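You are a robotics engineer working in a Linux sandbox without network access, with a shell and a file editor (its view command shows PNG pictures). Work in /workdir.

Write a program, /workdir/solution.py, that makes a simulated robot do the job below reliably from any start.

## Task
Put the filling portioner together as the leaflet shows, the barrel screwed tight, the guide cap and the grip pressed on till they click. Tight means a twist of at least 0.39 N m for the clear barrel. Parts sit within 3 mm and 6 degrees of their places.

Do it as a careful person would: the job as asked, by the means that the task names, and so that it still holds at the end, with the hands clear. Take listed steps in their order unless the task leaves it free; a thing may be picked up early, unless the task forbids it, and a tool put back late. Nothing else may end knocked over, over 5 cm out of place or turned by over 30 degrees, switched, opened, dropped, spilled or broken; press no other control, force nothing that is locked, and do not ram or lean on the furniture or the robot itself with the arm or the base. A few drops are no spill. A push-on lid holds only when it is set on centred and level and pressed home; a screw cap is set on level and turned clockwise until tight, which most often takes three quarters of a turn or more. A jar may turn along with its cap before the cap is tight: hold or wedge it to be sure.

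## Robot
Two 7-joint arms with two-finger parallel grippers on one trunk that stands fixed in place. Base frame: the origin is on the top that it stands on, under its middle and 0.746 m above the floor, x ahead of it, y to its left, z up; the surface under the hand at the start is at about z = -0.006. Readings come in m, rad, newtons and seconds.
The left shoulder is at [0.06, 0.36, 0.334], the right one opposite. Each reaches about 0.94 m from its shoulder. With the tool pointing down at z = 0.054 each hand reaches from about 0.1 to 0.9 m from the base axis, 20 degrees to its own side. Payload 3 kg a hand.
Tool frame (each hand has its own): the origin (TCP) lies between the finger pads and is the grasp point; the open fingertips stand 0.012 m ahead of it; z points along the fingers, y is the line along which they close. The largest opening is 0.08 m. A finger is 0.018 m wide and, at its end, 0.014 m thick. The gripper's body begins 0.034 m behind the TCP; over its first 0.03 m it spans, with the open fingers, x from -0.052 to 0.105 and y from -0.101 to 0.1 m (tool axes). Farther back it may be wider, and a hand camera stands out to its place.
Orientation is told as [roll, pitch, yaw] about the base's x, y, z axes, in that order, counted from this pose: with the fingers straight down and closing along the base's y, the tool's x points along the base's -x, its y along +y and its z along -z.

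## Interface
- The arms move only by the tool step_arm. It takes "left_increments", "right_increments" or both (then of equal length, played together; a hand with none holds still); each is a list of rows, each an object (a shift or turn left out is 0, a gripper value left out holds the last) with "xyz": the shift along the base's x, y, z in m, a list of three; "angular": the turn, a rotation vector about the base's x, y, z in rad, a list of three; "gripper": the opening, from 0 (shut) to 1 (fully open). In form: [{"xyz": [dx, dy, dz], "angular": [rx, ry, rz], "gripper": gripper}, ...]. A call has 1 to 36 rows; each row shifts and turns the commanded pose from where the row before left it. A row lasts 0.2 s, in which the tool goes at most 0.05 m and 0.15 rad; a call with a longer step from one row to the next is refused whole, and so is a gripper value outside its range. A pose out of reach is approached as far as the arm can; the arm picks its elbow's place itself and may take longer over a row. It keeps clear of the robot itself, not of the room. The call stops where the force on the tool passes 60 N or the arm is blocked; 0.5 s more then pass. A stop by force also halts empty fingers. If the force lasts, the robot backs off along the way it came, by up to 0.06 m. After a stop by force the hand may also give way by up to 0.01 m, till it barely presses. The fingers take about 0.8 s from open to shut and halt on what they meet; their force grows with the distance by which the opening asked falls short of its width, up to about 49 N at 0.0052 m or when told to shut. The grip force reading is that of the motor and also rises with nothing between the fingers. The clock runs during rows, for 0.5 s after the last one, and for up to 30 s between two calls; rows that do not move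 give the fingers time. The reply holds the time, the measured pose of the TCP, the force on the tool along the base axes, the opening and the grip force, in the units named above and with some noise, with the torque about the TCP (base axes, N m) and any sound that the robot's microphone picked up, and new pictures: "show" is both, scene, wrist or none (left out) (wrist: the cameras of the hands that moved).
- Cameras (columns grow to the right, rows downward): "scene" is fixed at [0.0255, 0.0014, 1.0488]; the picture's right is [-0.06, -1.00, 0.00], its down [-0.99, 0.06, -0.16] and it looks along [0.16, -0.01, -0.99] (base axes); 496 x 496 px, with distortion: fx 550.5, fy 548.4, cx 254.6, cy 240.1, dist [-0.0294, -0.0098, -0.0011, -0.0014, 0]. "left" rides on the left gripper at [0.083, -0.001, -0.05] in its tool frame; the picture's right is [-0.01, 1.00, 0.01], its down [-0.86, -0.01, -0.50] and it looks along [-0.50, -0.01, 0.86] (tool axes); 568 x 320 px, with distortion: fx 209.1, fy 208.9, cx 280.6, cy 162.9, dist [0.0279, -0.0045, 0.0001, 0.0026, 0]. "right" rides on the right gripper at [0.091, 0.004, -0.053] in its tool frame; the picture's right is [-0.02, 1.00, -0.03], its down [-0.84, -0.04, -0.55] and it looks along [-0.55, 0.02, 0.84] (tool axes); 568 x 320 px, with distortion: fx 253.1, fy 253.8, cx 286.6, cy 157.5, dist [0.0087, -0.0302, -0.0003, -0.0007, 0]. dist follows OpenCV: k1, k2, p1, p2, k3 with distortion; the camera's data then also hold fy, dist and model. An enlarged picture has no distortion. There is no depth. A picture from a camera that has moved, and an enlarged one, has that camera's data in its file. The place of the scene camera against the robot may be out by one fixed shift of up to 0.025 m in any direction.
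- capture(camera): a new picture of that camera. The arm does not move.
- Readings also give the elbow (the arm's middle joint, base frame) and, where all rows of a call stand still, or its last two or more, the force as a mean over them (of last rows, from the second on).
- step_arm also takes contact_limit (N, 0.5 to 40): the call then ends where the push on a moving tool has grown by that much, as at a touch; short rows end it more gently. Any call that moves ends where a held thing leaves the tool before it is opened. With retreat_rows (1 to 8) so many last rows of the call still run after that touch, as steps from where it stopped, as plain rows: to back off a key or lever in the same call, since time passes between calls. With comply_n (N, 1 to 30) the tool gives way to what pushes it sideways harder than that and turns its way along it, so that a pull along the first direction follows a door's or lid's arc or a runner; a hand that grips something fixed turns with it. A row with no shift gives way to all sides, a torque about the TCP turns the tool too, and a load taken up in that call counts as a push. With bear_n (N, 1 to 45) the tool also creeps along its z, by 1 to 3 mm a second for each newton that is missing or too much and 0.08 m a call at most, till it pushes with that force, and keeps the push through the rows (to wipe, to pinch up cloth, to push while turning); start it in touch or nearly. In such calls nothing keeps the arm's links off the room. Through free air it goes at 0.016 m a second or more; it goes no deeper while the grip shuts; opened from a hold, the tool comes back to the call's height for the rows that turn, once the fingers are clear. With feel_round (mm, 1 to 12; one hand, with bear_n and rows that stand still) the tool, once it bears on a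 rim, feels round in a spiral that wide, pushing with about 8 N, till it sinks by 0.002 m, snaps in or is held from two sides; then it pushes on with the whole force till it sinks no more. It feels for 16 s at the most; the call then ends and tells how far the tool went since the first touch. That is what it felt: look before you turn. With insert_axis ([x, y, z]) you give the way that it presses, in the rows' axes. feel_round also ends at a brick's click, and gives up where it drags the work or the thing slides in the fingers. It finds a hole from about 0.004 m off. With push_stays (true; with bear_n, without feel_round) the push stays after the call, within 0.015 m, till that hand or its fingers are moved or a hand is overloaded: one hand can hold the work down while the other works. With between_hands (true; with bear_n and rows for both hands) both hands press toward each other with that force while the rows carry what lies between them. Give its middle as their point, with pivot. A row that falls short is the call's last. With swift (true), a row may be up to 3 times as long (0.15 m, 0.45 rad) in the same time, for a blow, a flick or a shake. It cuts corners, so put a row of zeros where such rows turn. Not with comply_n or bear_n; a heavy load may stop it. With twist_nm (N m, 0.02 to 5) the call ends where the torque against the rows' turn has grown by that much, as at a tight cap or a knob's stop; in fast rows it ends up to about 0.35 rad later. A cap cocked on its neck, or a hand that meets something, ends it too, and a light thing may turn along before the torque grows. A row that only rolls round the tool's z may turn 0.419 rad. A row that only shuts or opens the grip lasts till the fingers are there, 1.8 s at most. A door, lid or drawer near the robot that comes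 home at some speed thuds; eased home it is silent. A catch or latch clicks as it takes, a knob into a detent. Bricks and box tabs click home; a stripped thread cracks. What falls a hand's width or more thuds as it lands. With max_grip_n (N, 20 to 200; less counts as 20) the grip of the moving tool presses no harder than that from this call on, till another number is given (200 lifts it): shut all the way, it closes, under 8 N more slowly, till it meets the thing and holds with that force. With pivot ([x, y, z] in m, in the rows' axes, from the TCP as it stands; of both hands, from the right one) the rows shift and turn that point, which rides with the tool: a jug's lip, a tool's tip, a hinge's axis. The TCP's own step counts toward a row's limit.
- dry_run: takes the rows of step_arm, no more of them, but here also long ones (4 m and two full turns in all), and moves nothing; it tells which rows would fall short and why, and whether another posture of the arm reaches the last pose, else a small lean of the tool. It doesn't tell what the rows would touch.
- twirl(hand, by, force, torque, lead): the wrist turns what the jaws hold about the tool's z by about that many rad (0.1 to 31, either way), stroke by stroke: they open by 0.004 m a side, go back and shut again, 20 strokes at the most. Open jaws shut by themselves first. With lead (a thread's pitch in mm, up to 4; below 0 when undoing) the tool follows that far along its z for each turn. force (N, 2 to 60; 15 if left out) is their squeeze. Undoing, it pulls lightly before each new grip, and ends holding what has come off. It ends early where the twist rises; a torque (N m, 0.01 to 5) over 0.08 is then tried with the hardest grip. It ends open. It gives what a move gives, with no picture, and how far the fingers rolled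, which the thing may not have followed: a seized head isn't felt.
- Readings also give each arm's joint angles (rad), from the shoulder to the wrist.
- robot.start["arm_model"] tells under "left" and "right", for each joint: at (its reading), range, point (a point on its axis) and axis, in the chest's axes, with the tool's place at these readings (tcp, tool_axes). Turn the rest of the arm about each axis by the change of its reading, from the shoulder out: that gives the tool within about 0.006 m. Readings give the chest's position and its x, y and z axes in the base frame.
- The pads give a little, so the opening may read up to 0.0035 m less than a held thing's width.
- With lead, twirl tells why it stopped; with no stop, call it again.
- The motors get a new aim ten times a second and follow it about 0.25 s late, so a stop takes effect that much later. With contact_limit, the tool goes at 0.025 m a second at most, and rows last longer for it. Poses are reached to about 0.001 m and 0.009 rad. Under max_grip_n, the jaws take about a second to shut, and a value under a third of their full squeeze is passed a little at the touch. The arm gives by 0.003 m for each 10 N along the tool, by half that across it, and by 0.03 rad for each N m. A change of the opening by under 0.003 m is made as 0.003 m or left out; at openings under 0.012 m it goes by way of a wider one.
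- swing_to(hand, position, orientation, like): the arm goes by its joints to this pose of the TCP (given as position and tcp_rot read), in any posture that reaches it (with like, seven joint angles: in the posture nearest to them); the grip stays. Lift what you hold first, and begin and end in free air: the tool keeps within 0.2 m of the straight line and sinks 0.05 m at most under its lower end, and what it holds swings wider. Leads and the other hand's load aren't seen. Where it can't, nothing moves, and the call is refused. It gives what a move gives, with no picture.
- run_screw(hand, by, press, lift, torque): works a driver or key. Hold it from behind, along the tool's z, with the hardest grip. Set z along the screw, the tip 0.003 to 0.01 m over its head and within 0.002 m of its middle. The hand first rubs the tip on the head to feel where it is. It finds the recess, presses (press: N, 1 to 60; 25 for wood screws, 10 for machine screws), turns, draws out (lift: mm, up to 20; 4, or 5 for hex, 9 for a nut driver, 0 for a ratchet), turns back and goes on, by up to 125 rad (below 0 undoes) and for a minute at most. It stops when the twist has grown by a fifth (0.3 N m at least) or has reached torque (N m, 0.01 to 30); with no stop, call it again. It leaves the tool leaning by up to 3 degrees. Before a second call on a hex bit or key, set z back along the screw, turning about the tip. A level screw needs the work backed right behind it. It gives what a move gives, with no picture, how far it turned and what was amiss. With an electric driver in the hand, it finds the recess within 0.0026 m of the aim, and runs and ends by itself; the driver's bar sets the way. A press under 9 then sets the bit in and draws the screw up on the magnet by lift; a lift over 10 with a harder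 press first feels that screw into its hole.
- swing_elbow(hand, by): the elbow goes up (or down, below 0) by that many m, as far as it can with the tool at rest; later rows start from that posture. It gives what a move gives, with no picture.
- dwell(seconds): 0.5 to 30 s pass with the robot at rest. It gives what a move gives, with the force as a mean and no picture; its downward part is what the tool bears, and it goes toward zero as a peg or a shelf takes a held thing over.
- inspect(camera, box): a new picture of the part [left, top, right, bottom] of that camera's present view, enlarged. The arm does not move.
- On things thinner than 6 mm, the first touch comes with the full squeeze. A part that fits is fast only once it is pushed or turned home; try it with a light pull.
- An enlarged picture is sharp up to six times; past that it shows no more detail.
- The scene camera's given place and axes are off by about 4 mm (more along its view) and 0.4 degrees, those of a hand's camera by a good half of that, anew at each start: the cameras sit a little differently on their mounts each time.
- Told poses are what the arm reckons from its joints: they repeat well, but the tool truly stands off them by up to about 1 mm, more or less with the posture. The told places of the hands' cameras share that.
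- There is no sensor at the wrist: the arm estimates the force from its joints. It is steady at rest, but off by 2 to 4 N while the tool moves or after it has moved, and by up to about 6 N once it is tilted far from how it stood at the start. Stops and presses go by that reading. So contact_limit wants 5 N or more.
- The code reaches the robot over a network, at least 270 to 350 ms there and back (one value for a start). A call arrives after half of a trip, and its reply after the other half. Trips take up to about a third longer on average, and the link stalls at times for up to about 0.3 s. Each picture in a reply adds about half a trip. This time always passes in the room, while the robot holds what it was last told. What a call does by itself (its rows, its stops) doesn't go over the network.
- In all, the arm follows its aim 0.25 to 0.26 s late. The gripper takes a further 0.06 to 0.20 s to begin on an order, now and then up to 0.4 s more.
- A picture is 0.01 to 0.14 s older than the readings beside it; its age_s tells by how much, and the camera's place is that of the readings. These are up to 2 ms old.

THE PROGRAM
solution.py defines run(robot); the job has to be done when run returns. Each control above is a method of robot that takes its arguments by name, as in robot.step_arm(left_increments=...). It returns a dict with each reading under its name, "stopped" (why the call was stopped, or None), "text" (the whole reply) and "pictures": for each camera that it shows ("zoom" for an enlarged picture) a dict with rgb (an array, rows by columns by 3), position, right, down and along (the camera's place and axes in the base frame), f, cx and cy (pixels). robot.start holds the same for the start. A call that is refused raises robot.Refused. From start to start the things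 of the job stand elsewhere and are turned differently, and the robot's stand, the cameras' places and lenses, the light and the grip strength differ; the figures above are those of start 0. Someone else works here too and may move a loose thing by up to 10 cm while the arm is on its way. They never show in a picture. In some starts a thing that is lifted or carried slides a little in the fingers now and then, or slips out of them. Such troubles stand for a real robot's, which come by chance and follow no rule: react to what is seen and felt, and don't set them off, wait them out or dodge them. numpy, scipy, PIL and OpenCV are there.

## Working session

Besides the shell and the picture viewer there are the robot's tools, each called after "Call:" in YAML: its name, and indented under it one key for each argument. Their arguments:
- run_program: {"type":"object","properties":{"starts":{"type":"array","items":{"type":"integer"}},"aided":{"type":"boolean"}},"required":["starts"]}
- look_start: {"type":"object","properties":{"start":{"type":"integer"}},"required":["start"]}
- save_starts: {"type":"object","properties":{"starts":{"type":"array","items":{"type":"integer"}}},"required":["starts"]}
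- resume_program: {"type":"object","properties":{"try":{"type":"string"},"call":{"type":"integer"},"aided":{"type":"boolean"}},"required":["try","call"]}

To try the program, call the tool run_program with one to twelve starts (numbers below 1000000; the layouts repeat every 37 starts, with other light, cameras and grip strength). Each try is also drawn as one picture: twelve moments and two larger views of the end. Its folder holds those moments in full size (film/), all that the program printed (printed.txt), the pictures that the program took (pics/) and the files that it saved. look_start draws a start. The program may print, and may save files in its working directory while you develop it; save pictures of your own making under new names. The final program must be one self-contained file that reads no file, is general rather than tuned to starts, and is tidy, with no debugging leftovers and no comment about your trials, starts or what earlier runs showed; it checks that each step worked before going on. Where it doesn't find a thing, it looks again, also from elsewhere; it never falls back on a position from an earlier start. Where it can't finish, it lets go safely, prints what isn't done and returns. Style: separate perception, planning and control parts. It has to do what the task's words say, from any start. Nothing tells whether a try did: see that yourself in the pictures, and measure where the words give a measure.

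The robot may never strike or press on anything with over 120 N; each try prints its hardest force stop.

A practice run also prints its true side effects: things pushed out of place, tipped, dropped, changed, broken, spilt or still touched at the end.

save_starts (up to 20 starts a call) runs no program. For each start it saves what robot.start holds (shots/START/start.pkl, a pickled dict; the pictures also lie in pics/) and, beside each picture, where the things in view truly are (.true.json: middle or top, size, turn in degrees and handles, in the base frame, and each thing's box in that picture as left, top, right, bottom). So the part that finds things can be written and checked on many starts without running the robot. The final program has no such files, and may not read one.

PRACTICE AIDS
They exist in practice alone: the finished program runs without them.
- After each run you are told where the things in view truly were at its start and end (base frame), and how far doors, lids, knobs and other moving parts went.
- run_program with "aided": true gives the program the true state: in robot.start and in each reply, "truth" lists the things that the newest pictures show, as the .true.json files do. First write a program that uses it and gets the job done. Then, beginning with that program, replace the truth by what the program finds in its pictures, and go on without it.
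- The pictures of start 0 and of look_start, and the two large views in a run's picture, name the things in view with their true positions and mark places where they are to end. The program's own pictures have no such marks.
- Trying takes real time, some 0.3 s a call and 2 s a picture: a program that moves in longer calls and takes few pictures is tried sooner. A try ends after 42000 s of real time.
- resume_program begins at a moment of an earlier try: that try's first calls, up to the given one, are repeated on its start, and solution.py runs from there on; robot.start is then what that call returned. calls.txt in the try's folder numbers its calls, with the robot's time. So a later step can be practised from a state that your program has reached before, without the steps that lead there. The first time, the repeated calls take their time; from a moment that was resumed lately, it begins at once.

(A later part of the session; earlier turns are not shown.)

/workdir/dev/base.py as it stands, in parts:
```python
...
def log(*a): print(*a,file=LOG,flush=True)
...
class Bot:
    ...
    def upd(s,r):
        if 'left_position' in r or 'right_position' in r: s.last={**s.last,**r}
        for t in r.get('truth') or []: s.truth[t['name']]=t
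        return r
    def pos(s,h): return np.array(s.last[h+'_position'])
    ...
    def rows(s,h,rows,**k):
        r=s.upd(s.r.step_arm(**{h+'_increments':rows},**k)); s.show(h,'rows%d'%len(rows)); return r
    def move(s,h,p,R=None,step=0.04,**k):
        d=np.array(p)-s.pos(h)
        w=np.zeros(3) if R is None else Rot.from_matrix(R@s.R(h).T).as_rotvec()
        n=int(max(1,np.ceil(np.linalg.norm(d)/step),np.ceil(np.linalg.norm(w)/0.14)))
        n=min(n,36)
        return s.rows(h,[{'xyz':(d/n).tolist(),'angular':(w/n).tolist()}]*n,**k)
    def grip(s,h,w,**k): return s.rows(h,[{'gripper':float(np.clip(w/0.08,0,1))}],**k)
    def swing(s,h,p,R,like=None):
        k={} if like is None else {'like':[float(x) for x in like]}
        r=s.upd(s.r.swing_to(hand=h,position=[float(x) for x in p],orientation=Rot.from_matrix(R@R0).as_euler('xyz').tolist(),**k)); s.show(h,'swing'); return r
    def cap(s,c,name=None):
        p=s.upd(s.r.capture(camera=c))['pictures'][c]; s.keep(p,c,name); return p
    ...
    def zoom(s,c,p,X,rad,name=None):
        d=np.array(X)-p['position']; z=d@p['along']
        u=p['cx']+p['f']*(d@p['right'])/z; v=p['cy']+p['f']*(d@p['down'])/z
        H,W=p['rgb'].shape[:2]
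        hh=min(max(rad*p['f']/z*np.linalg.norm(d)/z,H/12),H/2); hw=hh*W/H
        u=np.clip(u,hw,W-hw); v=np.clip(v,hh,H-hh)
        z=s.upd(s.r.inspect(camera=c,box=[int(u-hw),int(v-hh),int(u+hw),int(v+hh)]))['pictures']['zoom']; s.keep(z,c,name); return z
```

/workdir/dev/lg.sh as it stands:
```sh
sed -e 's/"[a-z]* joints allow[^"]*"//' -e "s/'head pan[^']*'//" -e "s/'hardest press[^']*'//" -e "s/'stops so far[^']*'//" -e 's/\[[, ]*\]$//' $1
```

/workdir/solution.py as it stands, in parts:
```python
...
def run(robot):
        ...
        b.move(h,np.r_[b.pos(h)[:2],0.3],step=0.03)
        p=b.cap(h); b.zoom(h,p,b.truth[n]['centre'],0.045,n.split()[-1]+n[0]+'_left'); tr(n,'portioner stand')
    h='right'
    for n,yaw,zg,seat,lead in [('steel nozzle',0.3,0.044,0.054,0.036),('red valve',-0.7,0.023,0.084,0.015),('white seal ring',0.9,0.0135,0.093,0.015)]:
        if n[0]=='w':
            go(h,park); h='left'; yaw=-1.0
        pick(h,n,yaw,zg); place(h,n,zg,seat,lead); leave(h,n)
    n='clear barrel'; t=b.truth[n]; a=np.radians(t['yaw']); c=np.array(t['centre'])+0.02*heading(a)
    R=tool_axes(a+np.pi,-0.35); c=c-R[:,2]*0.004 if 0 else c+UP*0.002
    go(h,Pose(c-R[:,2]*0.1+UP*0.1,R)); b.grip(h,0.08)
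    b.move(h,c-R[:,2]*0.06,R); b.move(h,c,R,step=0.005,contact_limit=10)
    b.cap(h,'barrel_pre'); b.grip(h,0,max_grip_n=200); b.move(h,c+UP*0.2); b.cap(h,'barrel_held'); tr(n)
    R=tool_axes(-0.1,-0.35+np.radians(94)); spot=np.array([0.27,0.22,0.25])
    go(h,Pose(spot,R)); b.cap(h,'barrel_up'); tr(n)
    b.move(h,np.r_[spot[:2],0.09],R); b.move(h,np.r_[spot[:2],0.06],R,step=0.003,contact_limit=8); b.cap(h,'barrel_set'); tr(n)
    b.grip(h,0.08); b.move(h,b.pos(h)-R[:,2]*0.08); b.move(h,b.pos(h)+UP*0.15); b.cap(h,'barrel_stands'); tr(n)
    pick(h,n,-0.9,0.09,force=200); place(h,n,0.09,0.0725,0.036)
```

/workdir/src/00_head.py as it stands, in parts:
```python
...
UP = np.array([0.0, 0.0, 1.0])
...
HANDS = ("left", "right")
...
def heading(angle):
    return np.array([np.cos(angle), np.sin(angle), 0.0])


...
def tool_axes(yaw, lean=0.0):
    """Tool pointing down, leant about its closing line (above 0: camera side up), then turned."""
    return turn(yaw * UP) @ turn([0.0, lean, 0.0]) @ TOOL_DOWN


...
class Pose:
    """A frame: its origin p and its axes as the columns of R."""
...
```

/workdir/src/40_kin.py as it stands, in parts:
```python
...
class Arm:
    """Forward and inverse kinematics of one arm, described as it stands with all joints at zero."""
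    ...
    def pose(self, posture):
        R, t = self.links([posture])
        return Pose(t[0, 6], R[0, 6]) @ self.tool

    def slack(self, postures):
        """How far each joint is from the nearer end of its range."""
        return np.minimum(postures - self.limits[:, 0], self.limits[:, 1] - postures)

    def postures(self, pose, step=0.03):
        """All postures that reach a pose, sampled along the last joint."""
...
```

View /workdir/runs/010_start14/film.png

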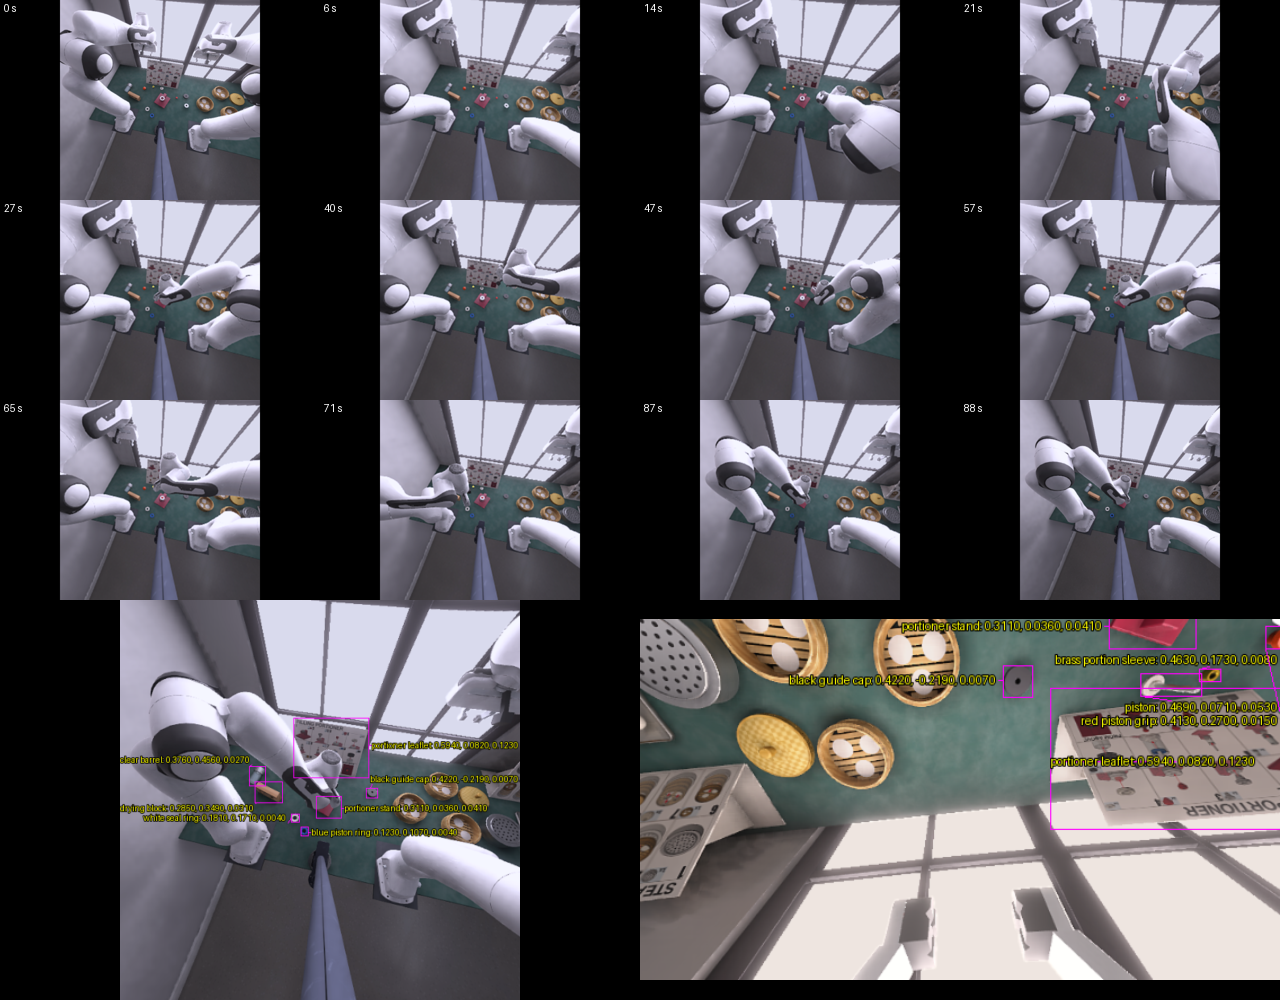

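```bash
cd /workdir && python3 - <<'E'
import json,glob,numpy as np
L={}
for s in range(37):
    T={}
    for f in glob.glob(f'shots/{s}/**/*.true.json',recursive=True)+glob.glob(f'shots/{s+37}/**/*.true.json',recursive=True):
        j=json.load(open(f))
        for t in (j if isinstance(j,list) else j.get('things',[])): T[t['name']]=t
    if s<12: T.update(json.load(open(f'runs/007_start{s}/truth.json')))
    L[s]=T
    ns=['portioner stand','steel nozzle','red valve','white seal ring','clear barrel','piston','blue piston ring','black guide cap','brass portion sleeve','red piston grip']
    print(s,' '.join('%s(%d,%d)'%(n.split()[-1][:3],T[n]['centre'][0]*100,T[n]['centre'][1]*100) if n in T else '-' for n in ns),T.get('clear barrel',{}).get('yaw'))
json.dump(L,open('data/layouts.json','w'))
E
```

```text
0 sta(35,-4) noz(23,-35) val(22,7) rin(43,27) bar(15,13) pis(12,1) rin(12,-16) cap(30,-20) sle(18,-27) gri(34,34) -98.0
1 sta(29,9) noz(36,-20) val(38,-14) rin(26,49) bar(40,24) pis(44,11) rin(19,-3) cap(46,-20) sle(31,-6) gri(28,42) -32.0
2 sta(31,14) noz(34,-15) val(34,28) rin(31,51) bar(44,19) pis(33,-2) rin(43,-21) cap(26,-5) sle(24,-19) gri(21,23) -79.0
3 sta(13,-3) noz(46,-23) val(42,-8) rin(37,-3) bar(34,28) pis(28,-1) rin(23,-25) cap(31,-11) sle(32,18) gri(14,16) -94.0
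4 sta(34,-7) noz(29,-26) val(33,15) rin(39,48) bar(28,42) pis(44,-18) rin(8,7) cap(23,15) sle(46,-28) gri(37,32) -14.0
5 sta(21,1) noz(33,39) val(19,-25) rin(41,-9) bar(43,20) pis(28,-17) rin(11,-14) cap(20,-16) sle(17,19) gri(38,-19) 2.0
6 sta(33,49) noz(46,45) val(45,38) rin(52,95) bar(47,55) pis(49,34) rin(10,48) cap(37,28) sle(28,21) gri(19,60) 82.0
7 sta(21,14) noz(31,32) val(32,-3) rin(16,50) bar(37,41) pis(26,-30) rin(26,-7) cap(43,1) sle(39,19) gri(7,7) -27.0
8 sta(26,-9) noz(17,25) val(30,9) rin(28,36) bar(33,21) pis(24,-36) rin(6,-51) cap(39,-3) sle(26,-28) gri(4,-17) -7.0
9 sta(32,-3) noz(31,-23) val(25,-17) rin(43,25) bar(22,13) pis(44,-21) rin(19,-44) cap(44,-5) sle(46,10) gri(18,28) 151.0
10 sta(33,3) noz(36,21) val(46,20) rin(12,21) bar(39,41) pis(16,-16) rin(12,-7) cap(56,-8) sle(14,11) gri(32,-13) -110.0
11 sta(17,-17) noz(30,10) val(47,17) rin(44,25) bar(26,36) pis(26,2) rin(38,-1) cap(40,-18) sle(36,-10) gri(33,-22) 167.0
12 sta(25,-9) noz(42,28) val(34,-1) rin(41,11) bar(16,20) pis(47,-5) rin(50,-36) - sle(41,4) gri(36,-7) -84.0
13 sta(27,-18) noz(22,26) val(45,13) rin(58,31) bar(35,-2) pis(25,5) rin(-4,-13) cap(7,-12) sle(25,-40) gri(17,2) 131.0
14 sta(31,3) noz(29,-22) - rin(18,17) bar(37,45) pis(46,7) rin(12,10) cap(42,-21) sle(46,17) gri(41,27) 168.0
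15 sta(33,-12) noz(43,-44) val(21,-22) rin(46,5) bar(44,21) - rin(29,-28) cap(31,-35) sle(24,-5) - -84.0
16 sta(28,-16) noz(8,14) val(29,-34) rin(35,39) bar(27,3) pis(9,-11) rin(44,-38) cap(40,-25) sle(33,11) - 173.0
17 sta(28,-8) noz(30,21) val(36,14) rin(40,53) bar(6,16) pis(39,-8) rin(5,-24) cap(19,8) sle(35,30) gri(33,-31) 164.0
18 sta(37,-7) - val(26,4) rin(24,-9) bar(39,20) pis(25,0) rin(12,-12) cap(28,-29) sle(12,8) gri(21,-20) 139.0
19 sta(15,-2) noz(15,22) val(47,33) rin(0,14) bar(35,22) pis(24,-21) rin(56,-32) cap(38,-6) sle(32,2) gri(32,-16) -89.0
20 sta(26,3) noz(25,43) val(40,-8) rin(36,61) bar(37,41) pis(32,-7) rin(12,0) cap(24,-23) sle(37,17) gri(42,3) 156.0
21 sta(29,-8) noz(35,-21) val(39,23) rin(9,6) bar(32,12) pis(46,-11) rin(9,-10) cap(43,13) sle(21,-28) gri(48,1) -21.0
22 sta(31,-7) noz(34,3) val(43,-11) rin(19,-10) bar(35,22) pis(31,-32) rin(22,-18) cap(40,-41) sle(9,19) gri(11,-15) 116.0
23 sta(25,-4) noz(33,-37) val(28,7) rin(26,26) bar(12,18) pis(4,-17) rin(42,-3) cap(25,-21) sle(35,-27) gri(35,9) -3.0
24 sta(39,21) noz(24,35) val(34,47) rin(44,60) bar(28,65) pis(37,36) rin(0,-8) cap(27,-1) sle(20,23) gri(33,8) -168.0
25 sta(23,3) noz(34,28) val(45,32) rin(30,46) bar(42,9) pis(51,-23) rin(21,-31) cap(36,-5) sle(47,0) gri(27,-12) 98.0
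26 sta(23,-5) noz(15,-47) val(34,22) rin(33,32) bar(45,23) pis(36,-2) rin(43,-44) cap(35,-20) sle(22,-24) gri(38,15) 8.0
27 sta(19,-17) - val(43,-15) rin(53,25) bar(22,-2) pis(14,9) rin(8,5) cap(38,-1) sle(31,-21) gri(32,-15) 148.0
28 sta(37,24) noz(29,43) val(24,33) rin(53,58) bar(39,46) pis(16,-4) - cap(38,10) sle(41,-5) gri(15,18) -41.0
29 sta(20,9) noz(22,32) val(24,-9) rin(40,-9) bar(32,23) pis(35,-17) rin(54,-24) cap(35,-27) sle(41,1) gri(54,-11) 88.0
30 sta(30,-9) noz(28,5) val(17,12) rin(16,4) bar(43,15) pis(11,-17) rin(22,-40) cap(44,-17) sle(40,-6) gri(42,-39) -33.0
31 sta(31,11) - val(35,29) rin(62,54) bar(40,43) pis(45,12) rin(16,13) cap(15,0) sle(42,28) gri(24,27) 44.0
32 sta(18,0) noz(31,3) val(41,13) rin(17,35) bar(14,19) pis(15,-20) rin(7,-24) cap(30,-26) sle(36,6) gri(22,-26) 125.0
33 sta(34,-7) noz(37,-19) val(36,3) rin(50,23) bar(39,18) pis(23,-17) rin(24,-43) cap(43,-33) sle(44,-19) gri(14,2) -132.0
34 sta(24,-8) noz(37,0) val(36,-44) rin(52,14) bar(29,25) pis(31,-23) rin(21,-29) cap(18,-21) sle(39,-7) gri(33,-33) 167.0
35 sta(26,6) noz(40,27) val(23,-6) rin(67,36) bar(53,35) pis(40,-7) rin(30,-12) cap(12,-11) sle(21,-25) gri(11,-21) -9.0
36 sta(27,11) noz(43,42) val(38,27) rin(44,-2) bar(34,-2) pis(31,-22) rin(5,-9) cap(44,-16) sle(25,-32) gri(15,-11) 10.0
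```

```bash
cd /workdir && python3 -c "
import json
for n,t in json.load(open('data/layouts.json'))['29'].items(): print(n,t['centre'],t['size'],t['yaw'],t.get('foot_top_z'))"
cat > dev/e4.py <<'E'
def run(robot):
    b=Bot(robot); d=pickle.load(open('/workdir/shots/29/start.pkl','rb'))
    chest=Pose(np.array(d['chest position']),np.array(d['chest axes']).T)
    A={h:Arm(d['arm_model'][h],chest) for h in HANDS}
    def best(h,P):
        Q=A[h].postures(P,0.01); c=10*np.sum(np.maximum(0,0.35-A[h].slack(Q))**2,1)+0.5*abs(Q[:,2])+0.3*abs(Q[:,4])+0.1*abs(Q[:,0])
        return Q[c.argmin()]
    def go(h,P):
        q=best(h,P) if isinstance(P,Pose) else P
        P=A[h].pose(q); b.swing(h,P.p,P.R,q)
    def tr(*ns):
        for n in ns: log('   TRUTH',n,[v for k,v in b.truth[n].items() if k not in('name','box','size')])
    z0=Z0; S=1.06; park=np.array([0,-0.5,0,2.1,0,1.54,0]); h='right'
    def neck():
        t=b.truth['portioner stand']; a=np.radians(t['yaw']); return np.array(t['centre'][:2])-0.01*S*np.array([-np.sin(a),np.cos(a)])
    def pick(n,yaw,zg,w=0,force=20,top=0.2):
        t=b.truth[n]; c=np.array(t['centre']); log('== PICK',n)
        go(h,Pose(np.r_[c[:2],top],tool_axes(yaw)))
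        b.grip(h,min(0.08,t['size'][0]+0.015) if n!='piston' else 0.03)
        b.move(h,np.r_[c[:2],z0+zg+0.04],tool_axes(yaw),step=0.03);b.move(h,np.r_[c[:2],z0+zg],tool_axes(yaw),step=0.005,contact_limit=10)
        b.grip(h,w,max_grip_n=force)
        b.move(h,np.r_[c[:2],top],step=0.03)
    def place(n,zg,seat,lead,at=None,top=0.2,limit=8,extra=0.004):
        yaw=1.2; log('== PLACE',n)
        c=neck() if at is None else np.array(b.truth[at]['centre'][:2])
        go(h,Pose(np.r_[c,top],tool_axes(yaw)))
        b.move(h,np.r_[c,z0+seat*S+zg+lead*S],tool_axes(yaw),step=0.03)
        b.cap(h,n.split()[-1]+n[0]+'_over'); tr(n)
        e=c-np.array(b.truth[n]['centre'][:2])
        if np.abs(e).max()>0.0007: b.rows(h,[{'xyz':[*e,0.005]},{},{'xyz':[0,0,-0.005]}])
        k=int((lead*S+extra)/0.003)
        b.rows(h,[{'xyz':[0,0,-0.003]}]*k,contact_limit=limit)
        b.cap(h,n.split()[-1]+n[0]+'_down'); tr(n)
    def leave(n,top=0.2):
        b.grip(h,min(0.08,b.last[h+'_finger_gap']+0.012))
        b.move(h,np.r_[b.pos(h)[:2],top],step=0.03)
        p=b.cap(h); b.zoom(h,p,b.truth[n]['centre'],0.045,n.split()[-1]+n[0]+'_left'); tr(n,'portioner stand')
    if STAGE==0:
        up={k+'_increments':[{'xyz':[-0.01,0,(0.43-b.pos(k)[2])/5]}]*5 for k in HANDS}
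        b.upd(robot.step_arm(**up))
        for k in HANDS: go(k,park)
        go('left',[0,-0.6,0,1.8,0,1.54,0])
    b.cap('scene');b.cap('left');b.cap('right')
    import json
    b.truth={**json.load(open('/workdir/data/layouts.json'))['29'],**b.truth}
    if STAGE==0:
        for n,yaw,zg,seat,lead in [('steel nozzle',1.57,0.046,0.054,0.036),('red valve',1.0,0.024,0.084,0.015),('white seal ring',0.9,0.0135,0.093,0.015)]:
            pick(n,yaw if n[0]!='s' else 3.0,zg); place(n,zg,seat,lead); leave(n)
        n='clear barrel'; t=b.truth[n]; a=np.radians(t['yaw']); c=np.array(t['centre'])+0.022*heading(a)+UP*0.002
        R=tool_axes(a,0.45)
        go(h,Pose(c-R[:,2]*0.06+UP*0.1,R)); b.grip(h,0.08)
        b.move(h,c-R[:,2]*0.06,R); b.move(h,c,R,step=0.005,contact_limit=10)
        b.cap(h,'barrel_pre'); b.grip(h,0,max_grip_n=200); b.move(h,c+UP*0.15); b.cap(h,'barrel_held'); tr(n)
        R=tool_axes(0.9,0.45-np.radians(94)); spot=np.array([0.33,0.13,0.2])
        go(h,Pose(spot+[0.03,0,0.1],tool_axes(0.9,0)))
        go(h,Pose(spot,R)); b.cap(h,'barrel_up'); tr(n)
        b.move(h,np.r_[spot[:2],0.1],R); b.move(h,np.r_[spot[:2],0.06],R,step=0.003,contact_limit=8); b.cap(h,'barrel_set'); tr(n)
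        b.grip(h,0.08); b.move(h,b.pos(h)-R[:,2]*0.08); b.move(h,b.pos(h)+UP*0.15); b.cap(h,'barrel_stands'); tr(n)
        pick(n,1.2,0.095,force=200,top=0.25); place(n,0.095,0.0725,0.036,top=0.25)
E

```

```text
portioner stand [0.201, 0.093, 0.037] [0.138, 0.148, 0.089] -84.0 [-0.007, 0.082]
steel nozzle [0.221, 0.321, 0.014] [0.048, 0.048, 0.041] -179.0 [-0.007, 0.034]
red valve [0.242, -0.098, 0.002] [0.022, 0.022, 0.019] -116.0 [-0.007, 0.012]
white seal ring [0.401, -0.098, -0.002] [0.047, 0.047, 0.01] -123.0 [-0.007, 0.003]
piston [0.357, -0.174, 0.05] [0.042, 0.042, 0.113] -40.0 [-0.007, 0.106]
blue piston ring [0.545, -0.247, -0.002] [0.042, 0.042, 0.01] -147.0 [-0.007, 0.002]
brass portion sleeve [0.419, 0.011, 0.002] [0.023, 0.023, 0.019] -161.0 [-0.007, 0.012]
clear barrel [0.325, 0.231, 0.023] [0.063, 0.063, 0.106] 88.0 [-0.012, 0.058]
black guide cap [0.357, -0.276, 0.001] [0.06, 0.06, 0.017] 152.0 [-0.007, 0.01]
red piston grip [0.54, -0.118, 0.01] [0.04, 0.04, 0.034] 156.0 [-0.007, 0.027]
portioner leaflet [0.613, 0.177, 0.12] [0.403, 0.185, 0.254] -92.0 [-0.007, 0.247]
drying block [0.385, 0.287, 0.011] [0.148, 0.068, 0.036] -70.0 [-0.007, 0.029]
small bamboo basket [0.567, -0.585, 0.019] [0.162, 0.162, 0.051] -63.0 [-0.007, 0.044]
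```

```bash
cd /workdir && (cat src/00_head.py src/40_kin.py dev/base.py dev/e4.py; echo "Z0=-0.007; STAGE=0") > solution.py
python3 - <<'E'
exec(open('/workdir/dev/lib.py').read())
d=pickle.load(open('shots/29/start.pkl','rb'))
chest=Pose(np.array(d['chest position']),np.array(d['chest axes']).T)
A={h:Arm(d['arm_model'][h],chest) for h in HANDS}
def best(h,P):
    Q=A[h].postures(P,0.01); c=10*np.sum(np.maximum(0,0.35-A[h].slack(Q))**2,1)+0.5*abs(Q[:,2])+0.3*abs(Q[:,4])+0.1*abs(Q[:,0])
    return (Q[c.argmin()],c.min()) if len(Q) else None
for p,y,l in [((0.221,0.321,0.2),3,0),((0.221,0.321,0.04),3,0),((0.325,0.28,0.18),1.53,0.45),((0.325,0.253,0.025),1.53,0.45),((0.33,0.13,0.2),0.9,-1.19),((0.33,0.13,0.07),0.9,-1.19)]:
    print(best('right',Pose(np.array(p),tool_axes(y,l))))
E
```

```text
(array([ 1.331,  0.596,  0.01 ,  1.556, -0.006,  0.989, -1.658]), np.float64(0.13986476272193818))
(array([ 1.334,  0.862,  0.006,  1.547, -0.006,  0.733, -1.658]), np.float64(0.13819123628545207))
(array([ 1.223,  0.97 , -0.005,  0.917, -0.13 ,  1.684, -0.298]), np.float64(0.16380167213150354))
(array([ 1.205,  1.068, -0.004,  1.149, -0.141,  1.355, -0.268]), np.float64(0.16444874410164764))
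(array([ 1.099,  0.131, -0.003,  2.442, -2.834,  0.637, -3.318]), np.float64(1.9983076356325316))
None
```

```bash
cd /workdir && python3 - <<'E'
s=open('dev/e4.py').read()
s=s.replace("R=tool_axes(a,0.45)","R=tool_axes(a+np.pi,-0.35)").replace("R=tool_axes(0.9,0.45-np.radians(94)); spot=np.array([0.33,0.13,0.2])","R=tool_axes(4.4,-0.35+np.radians(94)); spot=np.array([0.36,0.15,0.25])")
s=s.replace("        go(h,Pose(spot+[0.03,0,0.1],tool_axes(0.9,0)))\n","")
open('dev/e4.py','w').write(s)
exec(open('/workdir/dev/lib.py').read())
d=pickle.load(open('shots/29/start.pkl','rb'))
chest=Pose(np.array(d['chest position']),np.array(d['chest axes']).T)
A={h:Arm(d['arm_model'][h],chest) for h in HANDS}
def best(h,P):
    Q=A[h].postures(P,0.01); c=10*np.sum(np.maximum(0,0.35-A[h].slack(Q))**2,1)+0.5*abs(Q[:,2])+0.3*abs(Q[:,4])+0.1*abs(Q[:,0])
    return (Q[c.argmin()],c.min()) if len(Q) else None
for p,y,l in [((0.325,0.28,0.18),4.68,-0.35),((0.325,0.253,0.025),4.68,-0.35),((0.36,0.15,0.25),4.4,1.29),((0.36,0.15,0.07),4.4,1.29)]:
    print(best('right',Pose(np.array(p),tool_axes(y,l))))
print(A['right'].limits,A['left'].limits)
E
(cat src/00_head.py src/40_kin.py dev/base.py dev/e4.py; echo "Z0=-0.007; STAGE=0") > solution.py
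```

```text
(array([ 1.125,  0.853,  0.137,  1.131, -0.207,  1.502, -3.398]), np.float64(0.3432103142031744))
(array([ 1.124,  0.987,  0.095,  1.307, -0.212,  1.191, -3.378]), np.float64(0.2873161229963404))
(array([ 1.013,  0.101, -0.012,  2.375,  2.729,  0.657,  0.262]), np.float64(1.3932570002260063))
(array([ 0.075,  0.826,  0.797,  2.259,  2.718,  0.817, -0.428]), np.float64(1.6432415231783053))
[[-2.862  2.862]
 [-1.728  1.728]
 [-2.862  2.862]
 [ 0.105  3.037]
 [-2.862  2.862]
 [-0.576  3.124]
 [-3.648  2.077]] [[-2.862  2.862]
 [-1.728  1.728]
 [-2.862  2.862]
 [ 0.105  3.037]
 [-2.862  2.862]
 [-0.576  3.124]
 [-3.648  2.077]]
```

Call:
run_program:
  starts: [29]
  aided: true

```text
start 29: the program crashed; ended at 8 s after 8 calls; force stops 0; side effects: none; picture: runs/011_start29/film.png
truly, at the start (base frame, m): portioner stand middle [0.201, 0.093, 0.037], turned -84.0 degrees; steel nozzle middle [0.221, 0.321, 0.014], turned -179.0 degrees; red valve middle [0.242, -0.098, 0.002], turned -116.0 degrees; white seal ring middle [0.401, -0.098, -0.002], turned -123.0 degrees; piston middle [0.357, -0.174, 0.05], turned -40.0 degrees; blue piston ring middle [0.545, -0.247, -0.002], turned -147.0 degrees; brass portion sleeve middle [0.419, 0.011, 0.002], turned -161.0 degrees; clear barrel middle [0.325, 0.231, 0.023], turned 88.0 degrees; black guide cap middle [0.357, -0.276, 0.001], turned 152.0 degrees; red piston grip middle [0.54, -0.118, 0.01], turned 156.0 degrees; portioner leaflet middle [0.613, 0.177, 0.12], turned -92.0 degrees; drying block middle [0.385, 0.287, 0.011], turned -70.0 degrees; small bamboo basket middle [0.317, -0.494, 0.019], turned -65.0 degrees; small bamboo basket middle [0.567, -0.585, 0.019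], turned -63.0 degrees
truly, at the end (base frame, m): portioner stand middle [0.201, 0.093, 0.037], turned -84.0 degrees; steel nozzle middle [0.221, 0.321, 0.014], turned -179.0 degrees; red valve middle [0.242, -0.098, 0.002], turned -116.0 degrees; white seal ring middle [0.401, -0.098, -0.002], turned -123.0 degrees; piston middle [0.357, -0.174, 0.05], turned -40.0 degrees; blue piston ring middle [0.545, -0.247, -0.002], turned -147.0 degrees; brass portion sleeve middle [0.419, 0.011, 0.002], turned -161.0 degrees; clear barrel middle [0.325, 0.231, 0.023], turned 88.0 degrees; black guide cap middle [0.357, -0.276, 0.001], turned 152.0 degrees; red piston grip middle [0.54, -0.118, 0.01], turned 156.0 degrees
Traceback (most recent call last):
  File "solution.py", line 282, in run
    pick(n,yaw if n[0]!='s' else 3.0,zg); place(n,zg,seat,lead); leave(n)
    ~~~~^^^^^^^^^^^^^^^^^^^^^^^^^^^^^^^^
  File "solution.py", line 252, in pick
    go(h,Pose(np.r_[c[:2],top],tool_axes(yaw)))
    ~~^^^^^^^^^^^^^^^^^^^^^^^^^^^^^^^^^^^^^^^^^
  File "solution.py", line 244, in go
    P=A[h].pose(q); b.swing(h,P.p,P.R,q)
                    ~~~~~~~^^^^^^^^^^^^^
  File "solution.py", line 218, in swing
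    r=s.upd(s.r.swing_to(hand=h,position=[float(x) for x in p],orientation=Rot.from_matrix(R@R0).as_euler('xyz').tolist(),**k)); s.show(h,'swing'); return r
            ~~~~~~~~~~~~^^^^^^^^^^^^^^^^^^^^^^^^^^^^^^^^^^^^^^^^^^^^^^^^^^^^^^^^^^^^^^^^^^^^^^^^^^^^^^^^^^^^^^^^^^^^^^^^^^^^^^
Refused: it found no way there; nothing moved
```

```bash
cd /workdir && cat > dev/e5.py <<'E'
def run(robot):
    import time
    b=Bot(robot); d=robot.start
    chest=Pose(np.array(d['chest position']),np.array(d['chest axes']).T)
    A={h:Arm(d['arm_model'][h],chest) for h in HANDS}
    def best(h,P):
        Q=A[h].postures(P,0.01); c=10*np.sum(np.maximum(0,0.35-A[h].slack(Q))**2,1)+0.5*abs(Q[:,2])+0.3*abs(Q[:,4])+0.1*abs(Q[:,0])
        return Q[c.argmin()]
    def go(h,P):
        q=best(h,P) if isinstance(P,Pose) else P
        P=A[h].pose(q); b.swing(h,P.p,P.R,q)
    up={k+'_increments':[{'xyz':[-0.01,0,(0.43-b.pos(k)[2])/5]}]*5 for k in HANDS}
    b.upd(robot.step_arm(**up))
    park=np.array([0,-0.5,0,2.1,0,1.54,0]); h='right'
    for k in HANDS: go(k,park)
    def probe(tag,P0,P1,yaw0,yaw):
        P0=np.array(P0);P1=np.array(P1)
        rows=[{'xyz':(P0-b.pos(h)).tolist(),'angular':[0,0,yaw-yaw0]}]+[{'xyz':((P1-P0)/30).tolist()}]*30
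        t=time.time(); r=robot.dry_run(right_increments=rows); log(tag,yaw,P0,P1,'%.1f'%(time.time()-t),r['text'][:700].replace('\n','|'))
    go(h,Pose(np.array([0.35,0.0,0.3]),tool_axes(1.5)))
    for lp in ([0,-0.5,0,2.1,0,1.54,0],[0.5,-0.6,0,1.8,0,1.54,0]):
        go('left',lp)
        for z in (0.02,0.1,0.2):
            for yaw in (3.14,1.57):
                probe('front',[0.36,0.33,z],[0.06,0.33,z],1.5,yaw)
            probe('side',[0.16,0.06,z],[0.16,0.36,z],1.5,1.57)
    for z in (0.02,0.06,0.1,0.2):
        probe('pole',[0.24,0,z],[-0.06,0,z],1.5,3.14)
        probe('polecam',[0.24,0,z],[-0.06,0,z],1.5,0)
E
cat src/00_head.py src/40_kin.py dev/base.py dev/e5.py > solution.py
```

```text
(no output)
```

Call:
run_program:
  starts: [29]
  aided: true

```text
start 29: the program ran to its end; ended at 20 s after 32 calls; force stops 0; side effects: none; picture: runs/012_start29/film.png
truly, at the start (base frame, m): portioner stand middle [0.201, 0.093, 0.037], turned -84.0 degrees; steel nozzle middle [0.221, 0.321, 0.014], turned -179.0 degrees; red valve middle [0.242, -0.098, 0.002], turned -116.0 degrees; white seal ring middle [0.401, -0.098, -0.002], turned -123.0 degrees; piston middle [0.357, -0.174, 0.05], turned -40.0 degrees; blue piston ring middle [0.545, -0.247, -0.002], turned -147.0 degrees; brass portion sleeve middle [0.419, 0.011, 0.002], turned -161.0 degrees; clear barrel middle [0.325, 0.231, 0.023], turned 88.0 degrees; black guide cap middle [0.357, -0.276, 0.001], turned 152.0 degrees; red piston grip middle [0.54, -0.118, 0.01], turned 156.0 degrees; portioner leaflet middle [0.613, 0.177, 0.12], turned -92.0 degrees; drying block middle [0.385, 0.287, 0.011], turned -70.0 degrees; small bamboo basket middle [0.317,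 -0.494, 0.019], turned -65.0 degrees; small bamboo basket middle [0.567, -0.585, 0.019], turned -63.0 degrees
truly, at the end (base frame, m): portioner stand middle [0.201, 0.093, 0.037], turned -84.0 degrees; steel nozzle middle [0.221, 0.321, 0.014], turned -179.0 degrees; red valve middle [0.242, -0.098, 0.002], turned -116.0 degrees; white seal ring middle [0.401, -0.098, -0.002], turned -123.0 degrees; blue piston ring middle [0.545, -0.247, -0.002], turned -147.0 degrees; brass portion sleeve middle [0.419, 0.011, 0.002], turned -161.0 degrees; clear barrel middle [0.325, 0.231, 0.023], turned 88.0 degrees; red piston grip middle [0.54, -0.118, 0.01], turned 156.0 degrees; portioner leaflet middle [0.613, 0.177, 0.12], turned -92.0 degrees; drying block middle [0.385, 0.287, 0.011], turned -70.0 degrees
```

```bash
cd /workdir && grep -v ^swing runs/012_start29/log.txt | cut -c1-620
```

```text
front 3.14 [0.36 0.33 0.02] [0.06 0.33 0.02] 0.5 right hand would fall short: row 16, 17, 18, 19, 20, 21, 22, 23, 24, 25, 26, 27, 28, 29, 30, 31 (row 16: the arm would meet the robot's body; short by 0.004 m and 0.0 rad; no clear posture reaches the last pose from here)
front 1.57 [0.36 0.33 0.02] [0.06 0.33 0.02] 0.6 right hand would fall short: row 12, 13, 14, 15, 16, 17, 18, 19, 20, 21, 22, 23, 24, 25, 26, 27, 28, 29, 30, 31 (row 12: the arm would meet the robot's body; short by 0.013 m and 0.0 rad; no clear posture reaches the last pose from here)
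side 1.57 [0.16 0.06 0.02] [0.16 0.36 0.02] 0.5 right hand would fall short: row 20, 21, 22, 23, 24, 25, 26, 27, 28, 29, 30, 31 (row 20: the arm would meet the robot's body; short by 0.01 m and 0.0 rad; no clear posture reaches the last pose from here)
front 3.14 [0.36 0.33 0.1 ] [0.06 0.33 0.1 ] 0.5 right hand would fall short: row 16, 17, 18, 19, 20, 21, 22, 23, 24, 25, 26, 27, 28, 29, 30, 31 (row 16: the arm would meet the other arm; short by 0.01 m and 0.0 rad; no clear posture reaches the last pose from here)
front 1.57 [0.36 0.33 0.1 ] [0.06 0.33 0.1 ] 0.5 right hand would fall short: row 11, 12, 13, 14, 15, 16, 17, 18, 19, 20, 21, 22, 23, 24, 25, 26, 27, 28, 29, 30, 31 (row 11: the arm would meet the other arm; short by 0.005 m and 0.0 rad; no clear posture reaches the last pose from here)
side 1.57 [0.16 0.06 0.1 ] [0.16 0.36 0.1 ] 0.4 right hand would fall short: row 20, 21, 22, 23, 24, 25, 26, 27, 28, 29, 30, 31 (row 20: the arm would meet the other arm; short by 0.01 m and 0.0 rad; no clear posture reaches the last pose from here)
front 3.14 [0.36 0.33 0.2 ] [0.06 0.33 0.2 ] 0.4 right hand would fall short: row 16, 19, 20, 21, 22, 23, 24, 25, 26, 27, 28, 29, 30, 31 (row 16: the arm would meet the other arm; short by 0.009 m and 0.0 rad; no clear posture reaches the last pose from here)
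front 1.57 [0.36 0.33 0.2 ] [0.06 0.33 0.2 ] 0.5 right hand would fall short: row 15, 16, 17, 18, 19, 20, 21, 22, 23, 24, 25, 26, 27, 28, 29, 30, 31 (row 15: the arm would meet the other arm; short by 0.01 m and 0.0 rad; no clear posture reaches the last pose from here)
side 1.57 [0.16 0.06 0.2 ] [0.16 0.36 0.2 ] 0.4 right hand would fall short: row 17, 18, 19, 20, 21, 22, 23, 24, 25, 26, 27, 28, 29, 30, 31 (row 17: the arm would meet the other arm; short by 0.008 m and 0.0 rad; no clear posture reaches the last pose from here)
front 3.14 [0.36 0.33 0.02] [0.06 0.33 0.02] 0.8 right hand would fall short: row 17, 18, 19, 20, 21, 22, 23, 24, 25, 26, 27, 28, 29, 30, 31 (row 17: the arm would meet the robot's body; short by 0.013 m and 0.0 rad; no clear posture reaches the last pose from here)
front 1.57 [0.36 0.33 0.02] [0.06 0.33 0.02] 0.6 right hand would fall short: row 12, 13, 14, 15, 16, 17, 18, 19, 20, 21, 22, 23, 24, 25, 26, 27, 28, 29, 30, 31 (row 12: the arm would meet the robot's body; short by 0.012 m and 0.0 rad; no clear posture reaches the last pose from here)
side 1.57 [0.16 0.06 0.02] [0.16 0.36 0.02] 0.4 right hand would fall short: row 20, 21, 22, 23, 24, 25, 26, 27, 28, 29, 30, 31 (row 20: the arm would meet the robot's body; short by 0.01 m and 0.0 rad; no clear posture reaches the last pose from here)
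front 3.14 [0.36 0.33 0.1 ] [0.06 0.33 0.1 ] 0.4 right hand would fall short: row 16, 17, 18, 19, 20, 21, 22, 23, 24, 25, 26, 27, 28, 29, 30, 31 (row 16: the arm would meet the other arm; short by 0.009 m and 0.0 rad; no clear posture reaches the last pose from here)
front 1.57 [0.36 0.33 0.1 ] [0.06 0.33 0.1 ] 0.5 right hand would fall short: row 12, 13, 14, 15, 16, 17, 18, 19, 20, 21, 22, 23, 24, 25, 26, 27, 28, 29, 30, 31 (row 12: the arm would meet the robot's body; short by 0.011 m and 0.0 rad; no clear posture reaches the last pose from here)
side 1.57 [0.16 0.06 0.1 ] [0.16 0.36 0.1 ] 0.4 right hand would fall short: row 20, 21, 22, 23, 24, 25, 26, 27, 28, 29, 30, 31 (row 20: the arm would meet the robot's body; short by 0.01 m and 0.0 rad; no clear posture reaches the last pose from here)
front 3.14 [0.36 0.33 0.2 ] [0.06 0.33 0.2 ] 0.5 right hand would fall short: row 18, 19, 20, 21, 22, 23, 24, 25, 26, 27, 28, 29, 30, 31 (row 18: the arm would meet the other arm; short by 0.009 m and 0.0 rad; no clear posture reaches the last pose from here)
front 1.57 [0.36 0.33 0.2 ] [0.06 0.33 0.2 ] 0.5 right hand would fall short: row 15, 16, 17, 18, 19, 20, 21, 22, 23, 24, 25, 26, 27, 28, 29, 30, 31 (row 15: the arm would meet the other arm; short by 0.004 m and 0.0 rad; no clear posture reaches the last pose from here)
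side 1.57 [0.16 0.06 0.2 ] [0.16 0.36 0.2 ] 0.4 right hand would fall short: row 20, 21, 22, 23, 24, 25, 26, 27, 28, 29, 30, 31 (row 20: the arm would meet the other arm; short by 0.004 m and 0.0 rad; no clear posture reaches the last pose from here)
pole 3.14 [0.24 0.   0.02] [-0.06  0.    0.02] 0.5 right hand would fall short: row 17, 18, 19, 20, 21, 22, 23, 24, 25, 26, 27, 28, 29, 30, 31 (row 17: the arm would meet the robot's body; short by 0.005 m and 0.0 rad; no clear posture reaches the last pose from here)
polecam 0 [0.24 0.   0.02] [-0.06  0.    0.02] 0.5 right hand would fall short: row 12, 13, 14, 15, 16, 17, 18, 19, 20, 21, 22, 23, 24, 25, 26, 27, 28, 29, 30, 31 (row 12: the arm would meet the robot's body; short by 0.012 m and 0.0 rad; no clear posture reaches the last pose from here; it does with the tool turned by [0.0, -0.524, 0.0] rad about the base axes)
pole 3.14 [0.24 0.   0.06] [-0.06  0.    0.06] 0.5 right hand would fall short: row 19, 20, 21, 22, 23, 24, 25, 26, 27, 28, 29, 30, 31 (row 19: the arm would meet the robot's body; short by 0.01 m and 0.0 rad; no clear posture reaches the last pose from here)
polecam 0 [0.24 0.   0.06] [-0.06  0.    0.06] 0.5 right hand would fall short: row 14, 15, 16, 17, 18, 19, 20, 21, 22, 23, 24, 25, 26, 27, 28, 29, 30, 31 (row 14: the arm would meet the robot's body; short by 0.011 m and 0.0 rad; no clear posture reaches the last pose from here; it does with the tool turned by [0.367, -0.367, 0.0] rad about the base axes)
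pole 3.14 [0.24 0.   0.1 ] [-0.06  0.    0.1 ] 0.5 right hand would fall short: row 20, 21, 22, 23, 24, 25, 26, 27, 28, 29, 30, 31 (row 20: the arm would meet the robot's body; short by 0.011 m and 0.0 rad; no clear posture reaches the last pose from here)
polecam 0 [0.24 0.   0.1 ] [-0.06  0.    0.1 ] 0.5 right hand would fall short: row 15, 16, 17, 18, 19, 20, 21, 22, 23, 24, 25, 26, 27, 28, 29, 30, 31 (row 15: the arm would meet the robot's body; short by 0.013 m and 0.0 rad; no clear posture reaches the last pose from here; it does with the tool turned by [0.0, -0.524, 0.0] rad about the base axes)
pole 3.14 [0.24 0.   0.2 ] [-0.06  0.    0.2 ] 0.8 right hand would fall short: row 22, 23, 24, 25, 26, 27, 28, 29, 30, 31 (row 22: the arm would meet the robot's body; short by 0.009 m and 0.0 rad; no clear posture reaches the last pose from here)
polecam 0 [0.24 0.   0.2 ] [-0.06  0.    0.2 ] 0.5 right hand would fall short: row 17, 18, 19, 20, 21, 22, 23, 24, 25, 26, 27, 28, 29, 30, 31 (row 17: the arm would meet the robot's body; short by 0.011 m and 0.0 rad; no clear posture reaches the last pose from here)
```

```bash
cd /workdir
python3 - <<'E'
s=open('dev/e4.py').read()
s=s.replace("        go(h,Pose(np.r_[c[:2],top],tool_axes(yaw)))\n        b.grip","        go(h,Pose(np.r_[c[:2],top]+[0.08*(n[0]=='s'),0,0],tool_axes(yaw)))\n        b.grip")
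s=s.replace("        b.move(h,np.r_[c[:2],top],step=0.03)\n    def place","        b.move(h,np.r_[c[:2],top]+[0.08*(n[0]=='s'),0,0],step=0.03)\n    def place")
s=s.replace("R=tool_axes(4.4,-0.35+np.radians(94)); spot=np.array([0.36,0.15,0.25])","R=tool_axes(4.4,-0.35+np.radians(94)); spot=np.array([0.36,0.15,0.25]); b.move(h,spot,R)")
s=s.replace("        go(h,Pose(spot,R)); b.cap","        b.cap")
open('dev/e4.py','w').write(s)
E
(cat src/00_head.py src/40_kin.py dev/base.py dev/e4.py; echo "Z0=-0.007; STAGE=0") > solution.py
```

```text
(no output)
```

Call:
run_program:
  starts: [29]
  aided: true

```text
start 29: the program crashed; ended at 81 s after 49 calls; force stops 0; side effects: the hand isn't clear of filling nozzle; picture: runs/013_start29/film.png
truly, at the start (base frame, m): portioner stand middle [0.201, 0.093, 0.037], turned -84.0 degrees; steel nozzle middle [0.221, 0.321, 0.014], turned -179.0 degrees; red valve middle [0.242, -0.098, 0.002], turned -116.0 degrees; white seal ring middle [0.401, -0.098, -0.002], turned -123.0 degrees; piston middle [0.357, -0.174, 0.05], turned -40.0 degrees; blue piston ring middle [0.545, -0.247, -0.002], turned -147.0 degrees; brass portion sleeve middle [0.419, 0.011, 0.002], turned -161.0 degrees; clear barrel middle [0.325, 0.231, 0.023], turned 88.0 degrees; black guide cap middle [0.357, -0.276, 0.001], turned 152.0 degrees; red piston grip middle [0.54, -0.118, 0.01], turned 156.0 degrees; portioner leaflet middle [0.613, 0.177, 0.12], turned -92.0 degrees; drying block middle [0.385, 0.287, 0.011], turned -70.0 degrees; small bamboo basket middle [0.317, -0.494, 0.019], turned -65.0 degrees; small bamboo basket middle [0.567, -0.585, 0.019], turned -63.0 degrees
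truly, at the end (base frame, m): portioner stand middle [0.201, 0.093, 0.037], turned -84.0 degrees; steel nozzle middle [0.19, 0.092, 0.071], turned 78.0 degrees; red valve middle [0.191, 0.093, 0.091], turned -105.0 degrees; white seal ring middle [0.401, -0.098, -0.002], turned -123.0 degrees; piston middle [0.357, -0.174, 0.05], turned -40.0 degrees; blue piston ring middle [0.545, -0.247, -0.002], turned -147.0 degrees; brass portion sleeve middle [0.419, 0.011, 0.002], turned -161.0 degrees; clear barrel middle [0.325, 0.231, 0.023], turned 88.0 degrees; black guide cap middle [0.357, -0.276, 0.001], turned 152.0 degrees; red piston grip middle [0.54, -0.118, 0.01], turned 156.0 degrees; drying block middle [0.385, 0.287, 0.011], turned -70.0 degrees; portioner leaflet middle [0.613, 0.177, 0.12], turned -92.0 degrees
Traceback (most recent call last):
  File "solution.py", line 282, in run
    pick(n,yaw if n[0]!='s' else 3.0,zg); place(n,zg,seat,lead); leave(n)
                                          ~~~~~^^^^^^^^^^^^^^^^
  File "solution.py", line 264, in place
    if np.abs(e).max()>0.0007: b.rows(h,[{'xyz':[*e,0.005]},{},{'xyz':[0,0,-0.005]}])
                               ~~~~~~^^^^^^^^^^^^^^^^^^^^^^^^^^^^^^^^^^^^^^^^^^^^^^^^
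  File "solution.py", line 208, in rows
    r=s.upd(s.r.step_arm(**{h+'_increments':rows},**k)); s.show(h,'rows%d'%len(rows)); return r
            ~~~~~~~~~~~~^^^^^^^^^^^^^^^^^^^^^^^^^^^^^^
Refused: row 1 steps farther than a row can; nothing moved
```

```bash
cd /workdir && sh dev/lg.sh runs/013_start29/log.txt | sed -n '/PICK white/,$p' | cut -c1-250
```

```text
== PICK white seal ring
swing t 65.4 [ 0.4009 -0.0983  0.2001] [0.0, -0.002, 0.901] F [0.4, 0.0, -2.2] T [-0.06, 0.07, 0.09] gap 0.0322 0.1 q [0.625, -0.134, 0.031, 2.611, 0.007, 0.663, -0.251] None 
rows1 t 66.7 [ 0.4006 -0.098   0.2   ] [-0.002, -0.002, 0.901] F [0.3, -0.3, -2.0] T [-0.02, 0.06, 0.11] gap 0.0622 0.0 q [0.625, -0.134, 0.031, 2.611, 0.005, 0.663, -0.248] None 
rows6 t 68.7 [ 0.4017 -0.0987  0.0512] [-0.003, 0.031, 0.897] F [-2.0, -2.4, 13.1] T [-1.1, 0.51, 0.04] gap 0.0622 0.0 q [0.634, 0.3, 0.014, 2.587, -0.052, 0.286, -0.199] None 
rows9 t 70.0 [ 0.4017 -0.0989  0.0507] [-0.005, 0.054, 0.894] F [-0.5, 0.4, 2.4] T [-0.5, 0.2, -0.05] gap 0.0622 0.0 q [0.644, 0.304, 0.005, 2.574, -0.061, 0.316, -0.187] stopped in row 2 (right hand): the force on the tool changed by as much as was 
rows1 t 74.1 [ 0.4014 -0.0989  0.0509] [-0.003, 0.047, 0.894] F [-1.6, -1.5, 2.7] T [-0.16, 0.05, -0.08] gap 0.0 22.4 q [0.641, 0.302, 0.009, 2.58, -0.056, 0.305, -0.192] None 
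rows5 t 75.9 [ 0.4012 -0.098   0.1998] [-0.007, 0.04, 0.896] F [-0.8, 0.6, -1.2] T [-0.03, -0.08, 0.07] gap 0.0 21.8 q [0.614, -0.119, 0.045, 2.583, -0.017, 0.714, -0.222] None 
== PLACE white seal ring
swing t 78.2 [0.1901 0.0922 0.1999] [0.0, 0.002, 1.203] F [0.0, 1.3, -0.8] T [-0.15, 0.0, 0.03] gap 0.0 22.3 q [1.293, -0.023, -0.003, 2.477, 0.0, 0.688, 0.089] None 
rows3 t 79.7 [0.1911 0.0919 0.1209] [0.002, 0.002, 1.201] F [-1.1, 1.5, -2.6] T [-0.18, -0.14, 0.06] gap 0.0 22.1 q [1.391, 0.168, -0.098, 2.499, 0.04, 0.476, 0.058] None 
   TRUTH white seal ring [[0.401, -0.098, -0.002], -123.0, 0, [-0.007, 0.003]]
```

```bash
cd /workdir && sed -n 36,44p runs/013_start29/calls.txt | cut -c1-100
python3 - <<'E'
s=open('dev/e4.py').read()
s=s.replace("""    if STAGE==0:
        for n,yaw""","""    if STAGE<=1:
        for n,yaw""").replace("('white seal ring',0.9,0.0135,0.093,0.015)]","('white seal ring',3.8,0.0135,0.093,0.015)][2*STAGE:]")
open('dev/e4.py','w').write(s)
E
(cat src/00_head.py src/40_kin.py dev/base.py dev/e4.py; echo "Z0=-0.007; STAGE=1") > solution.py
```

```text
36 60.5 s step_arm
37 62.1 s step_arm
38 62.5 s capture
39 63.0 s inspect
40 65.4 s swing_to
41 66.7 s step_arm
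42 68.7 s step_arm
43 70.0 s step_arm
44 74.1 s step_arm
```

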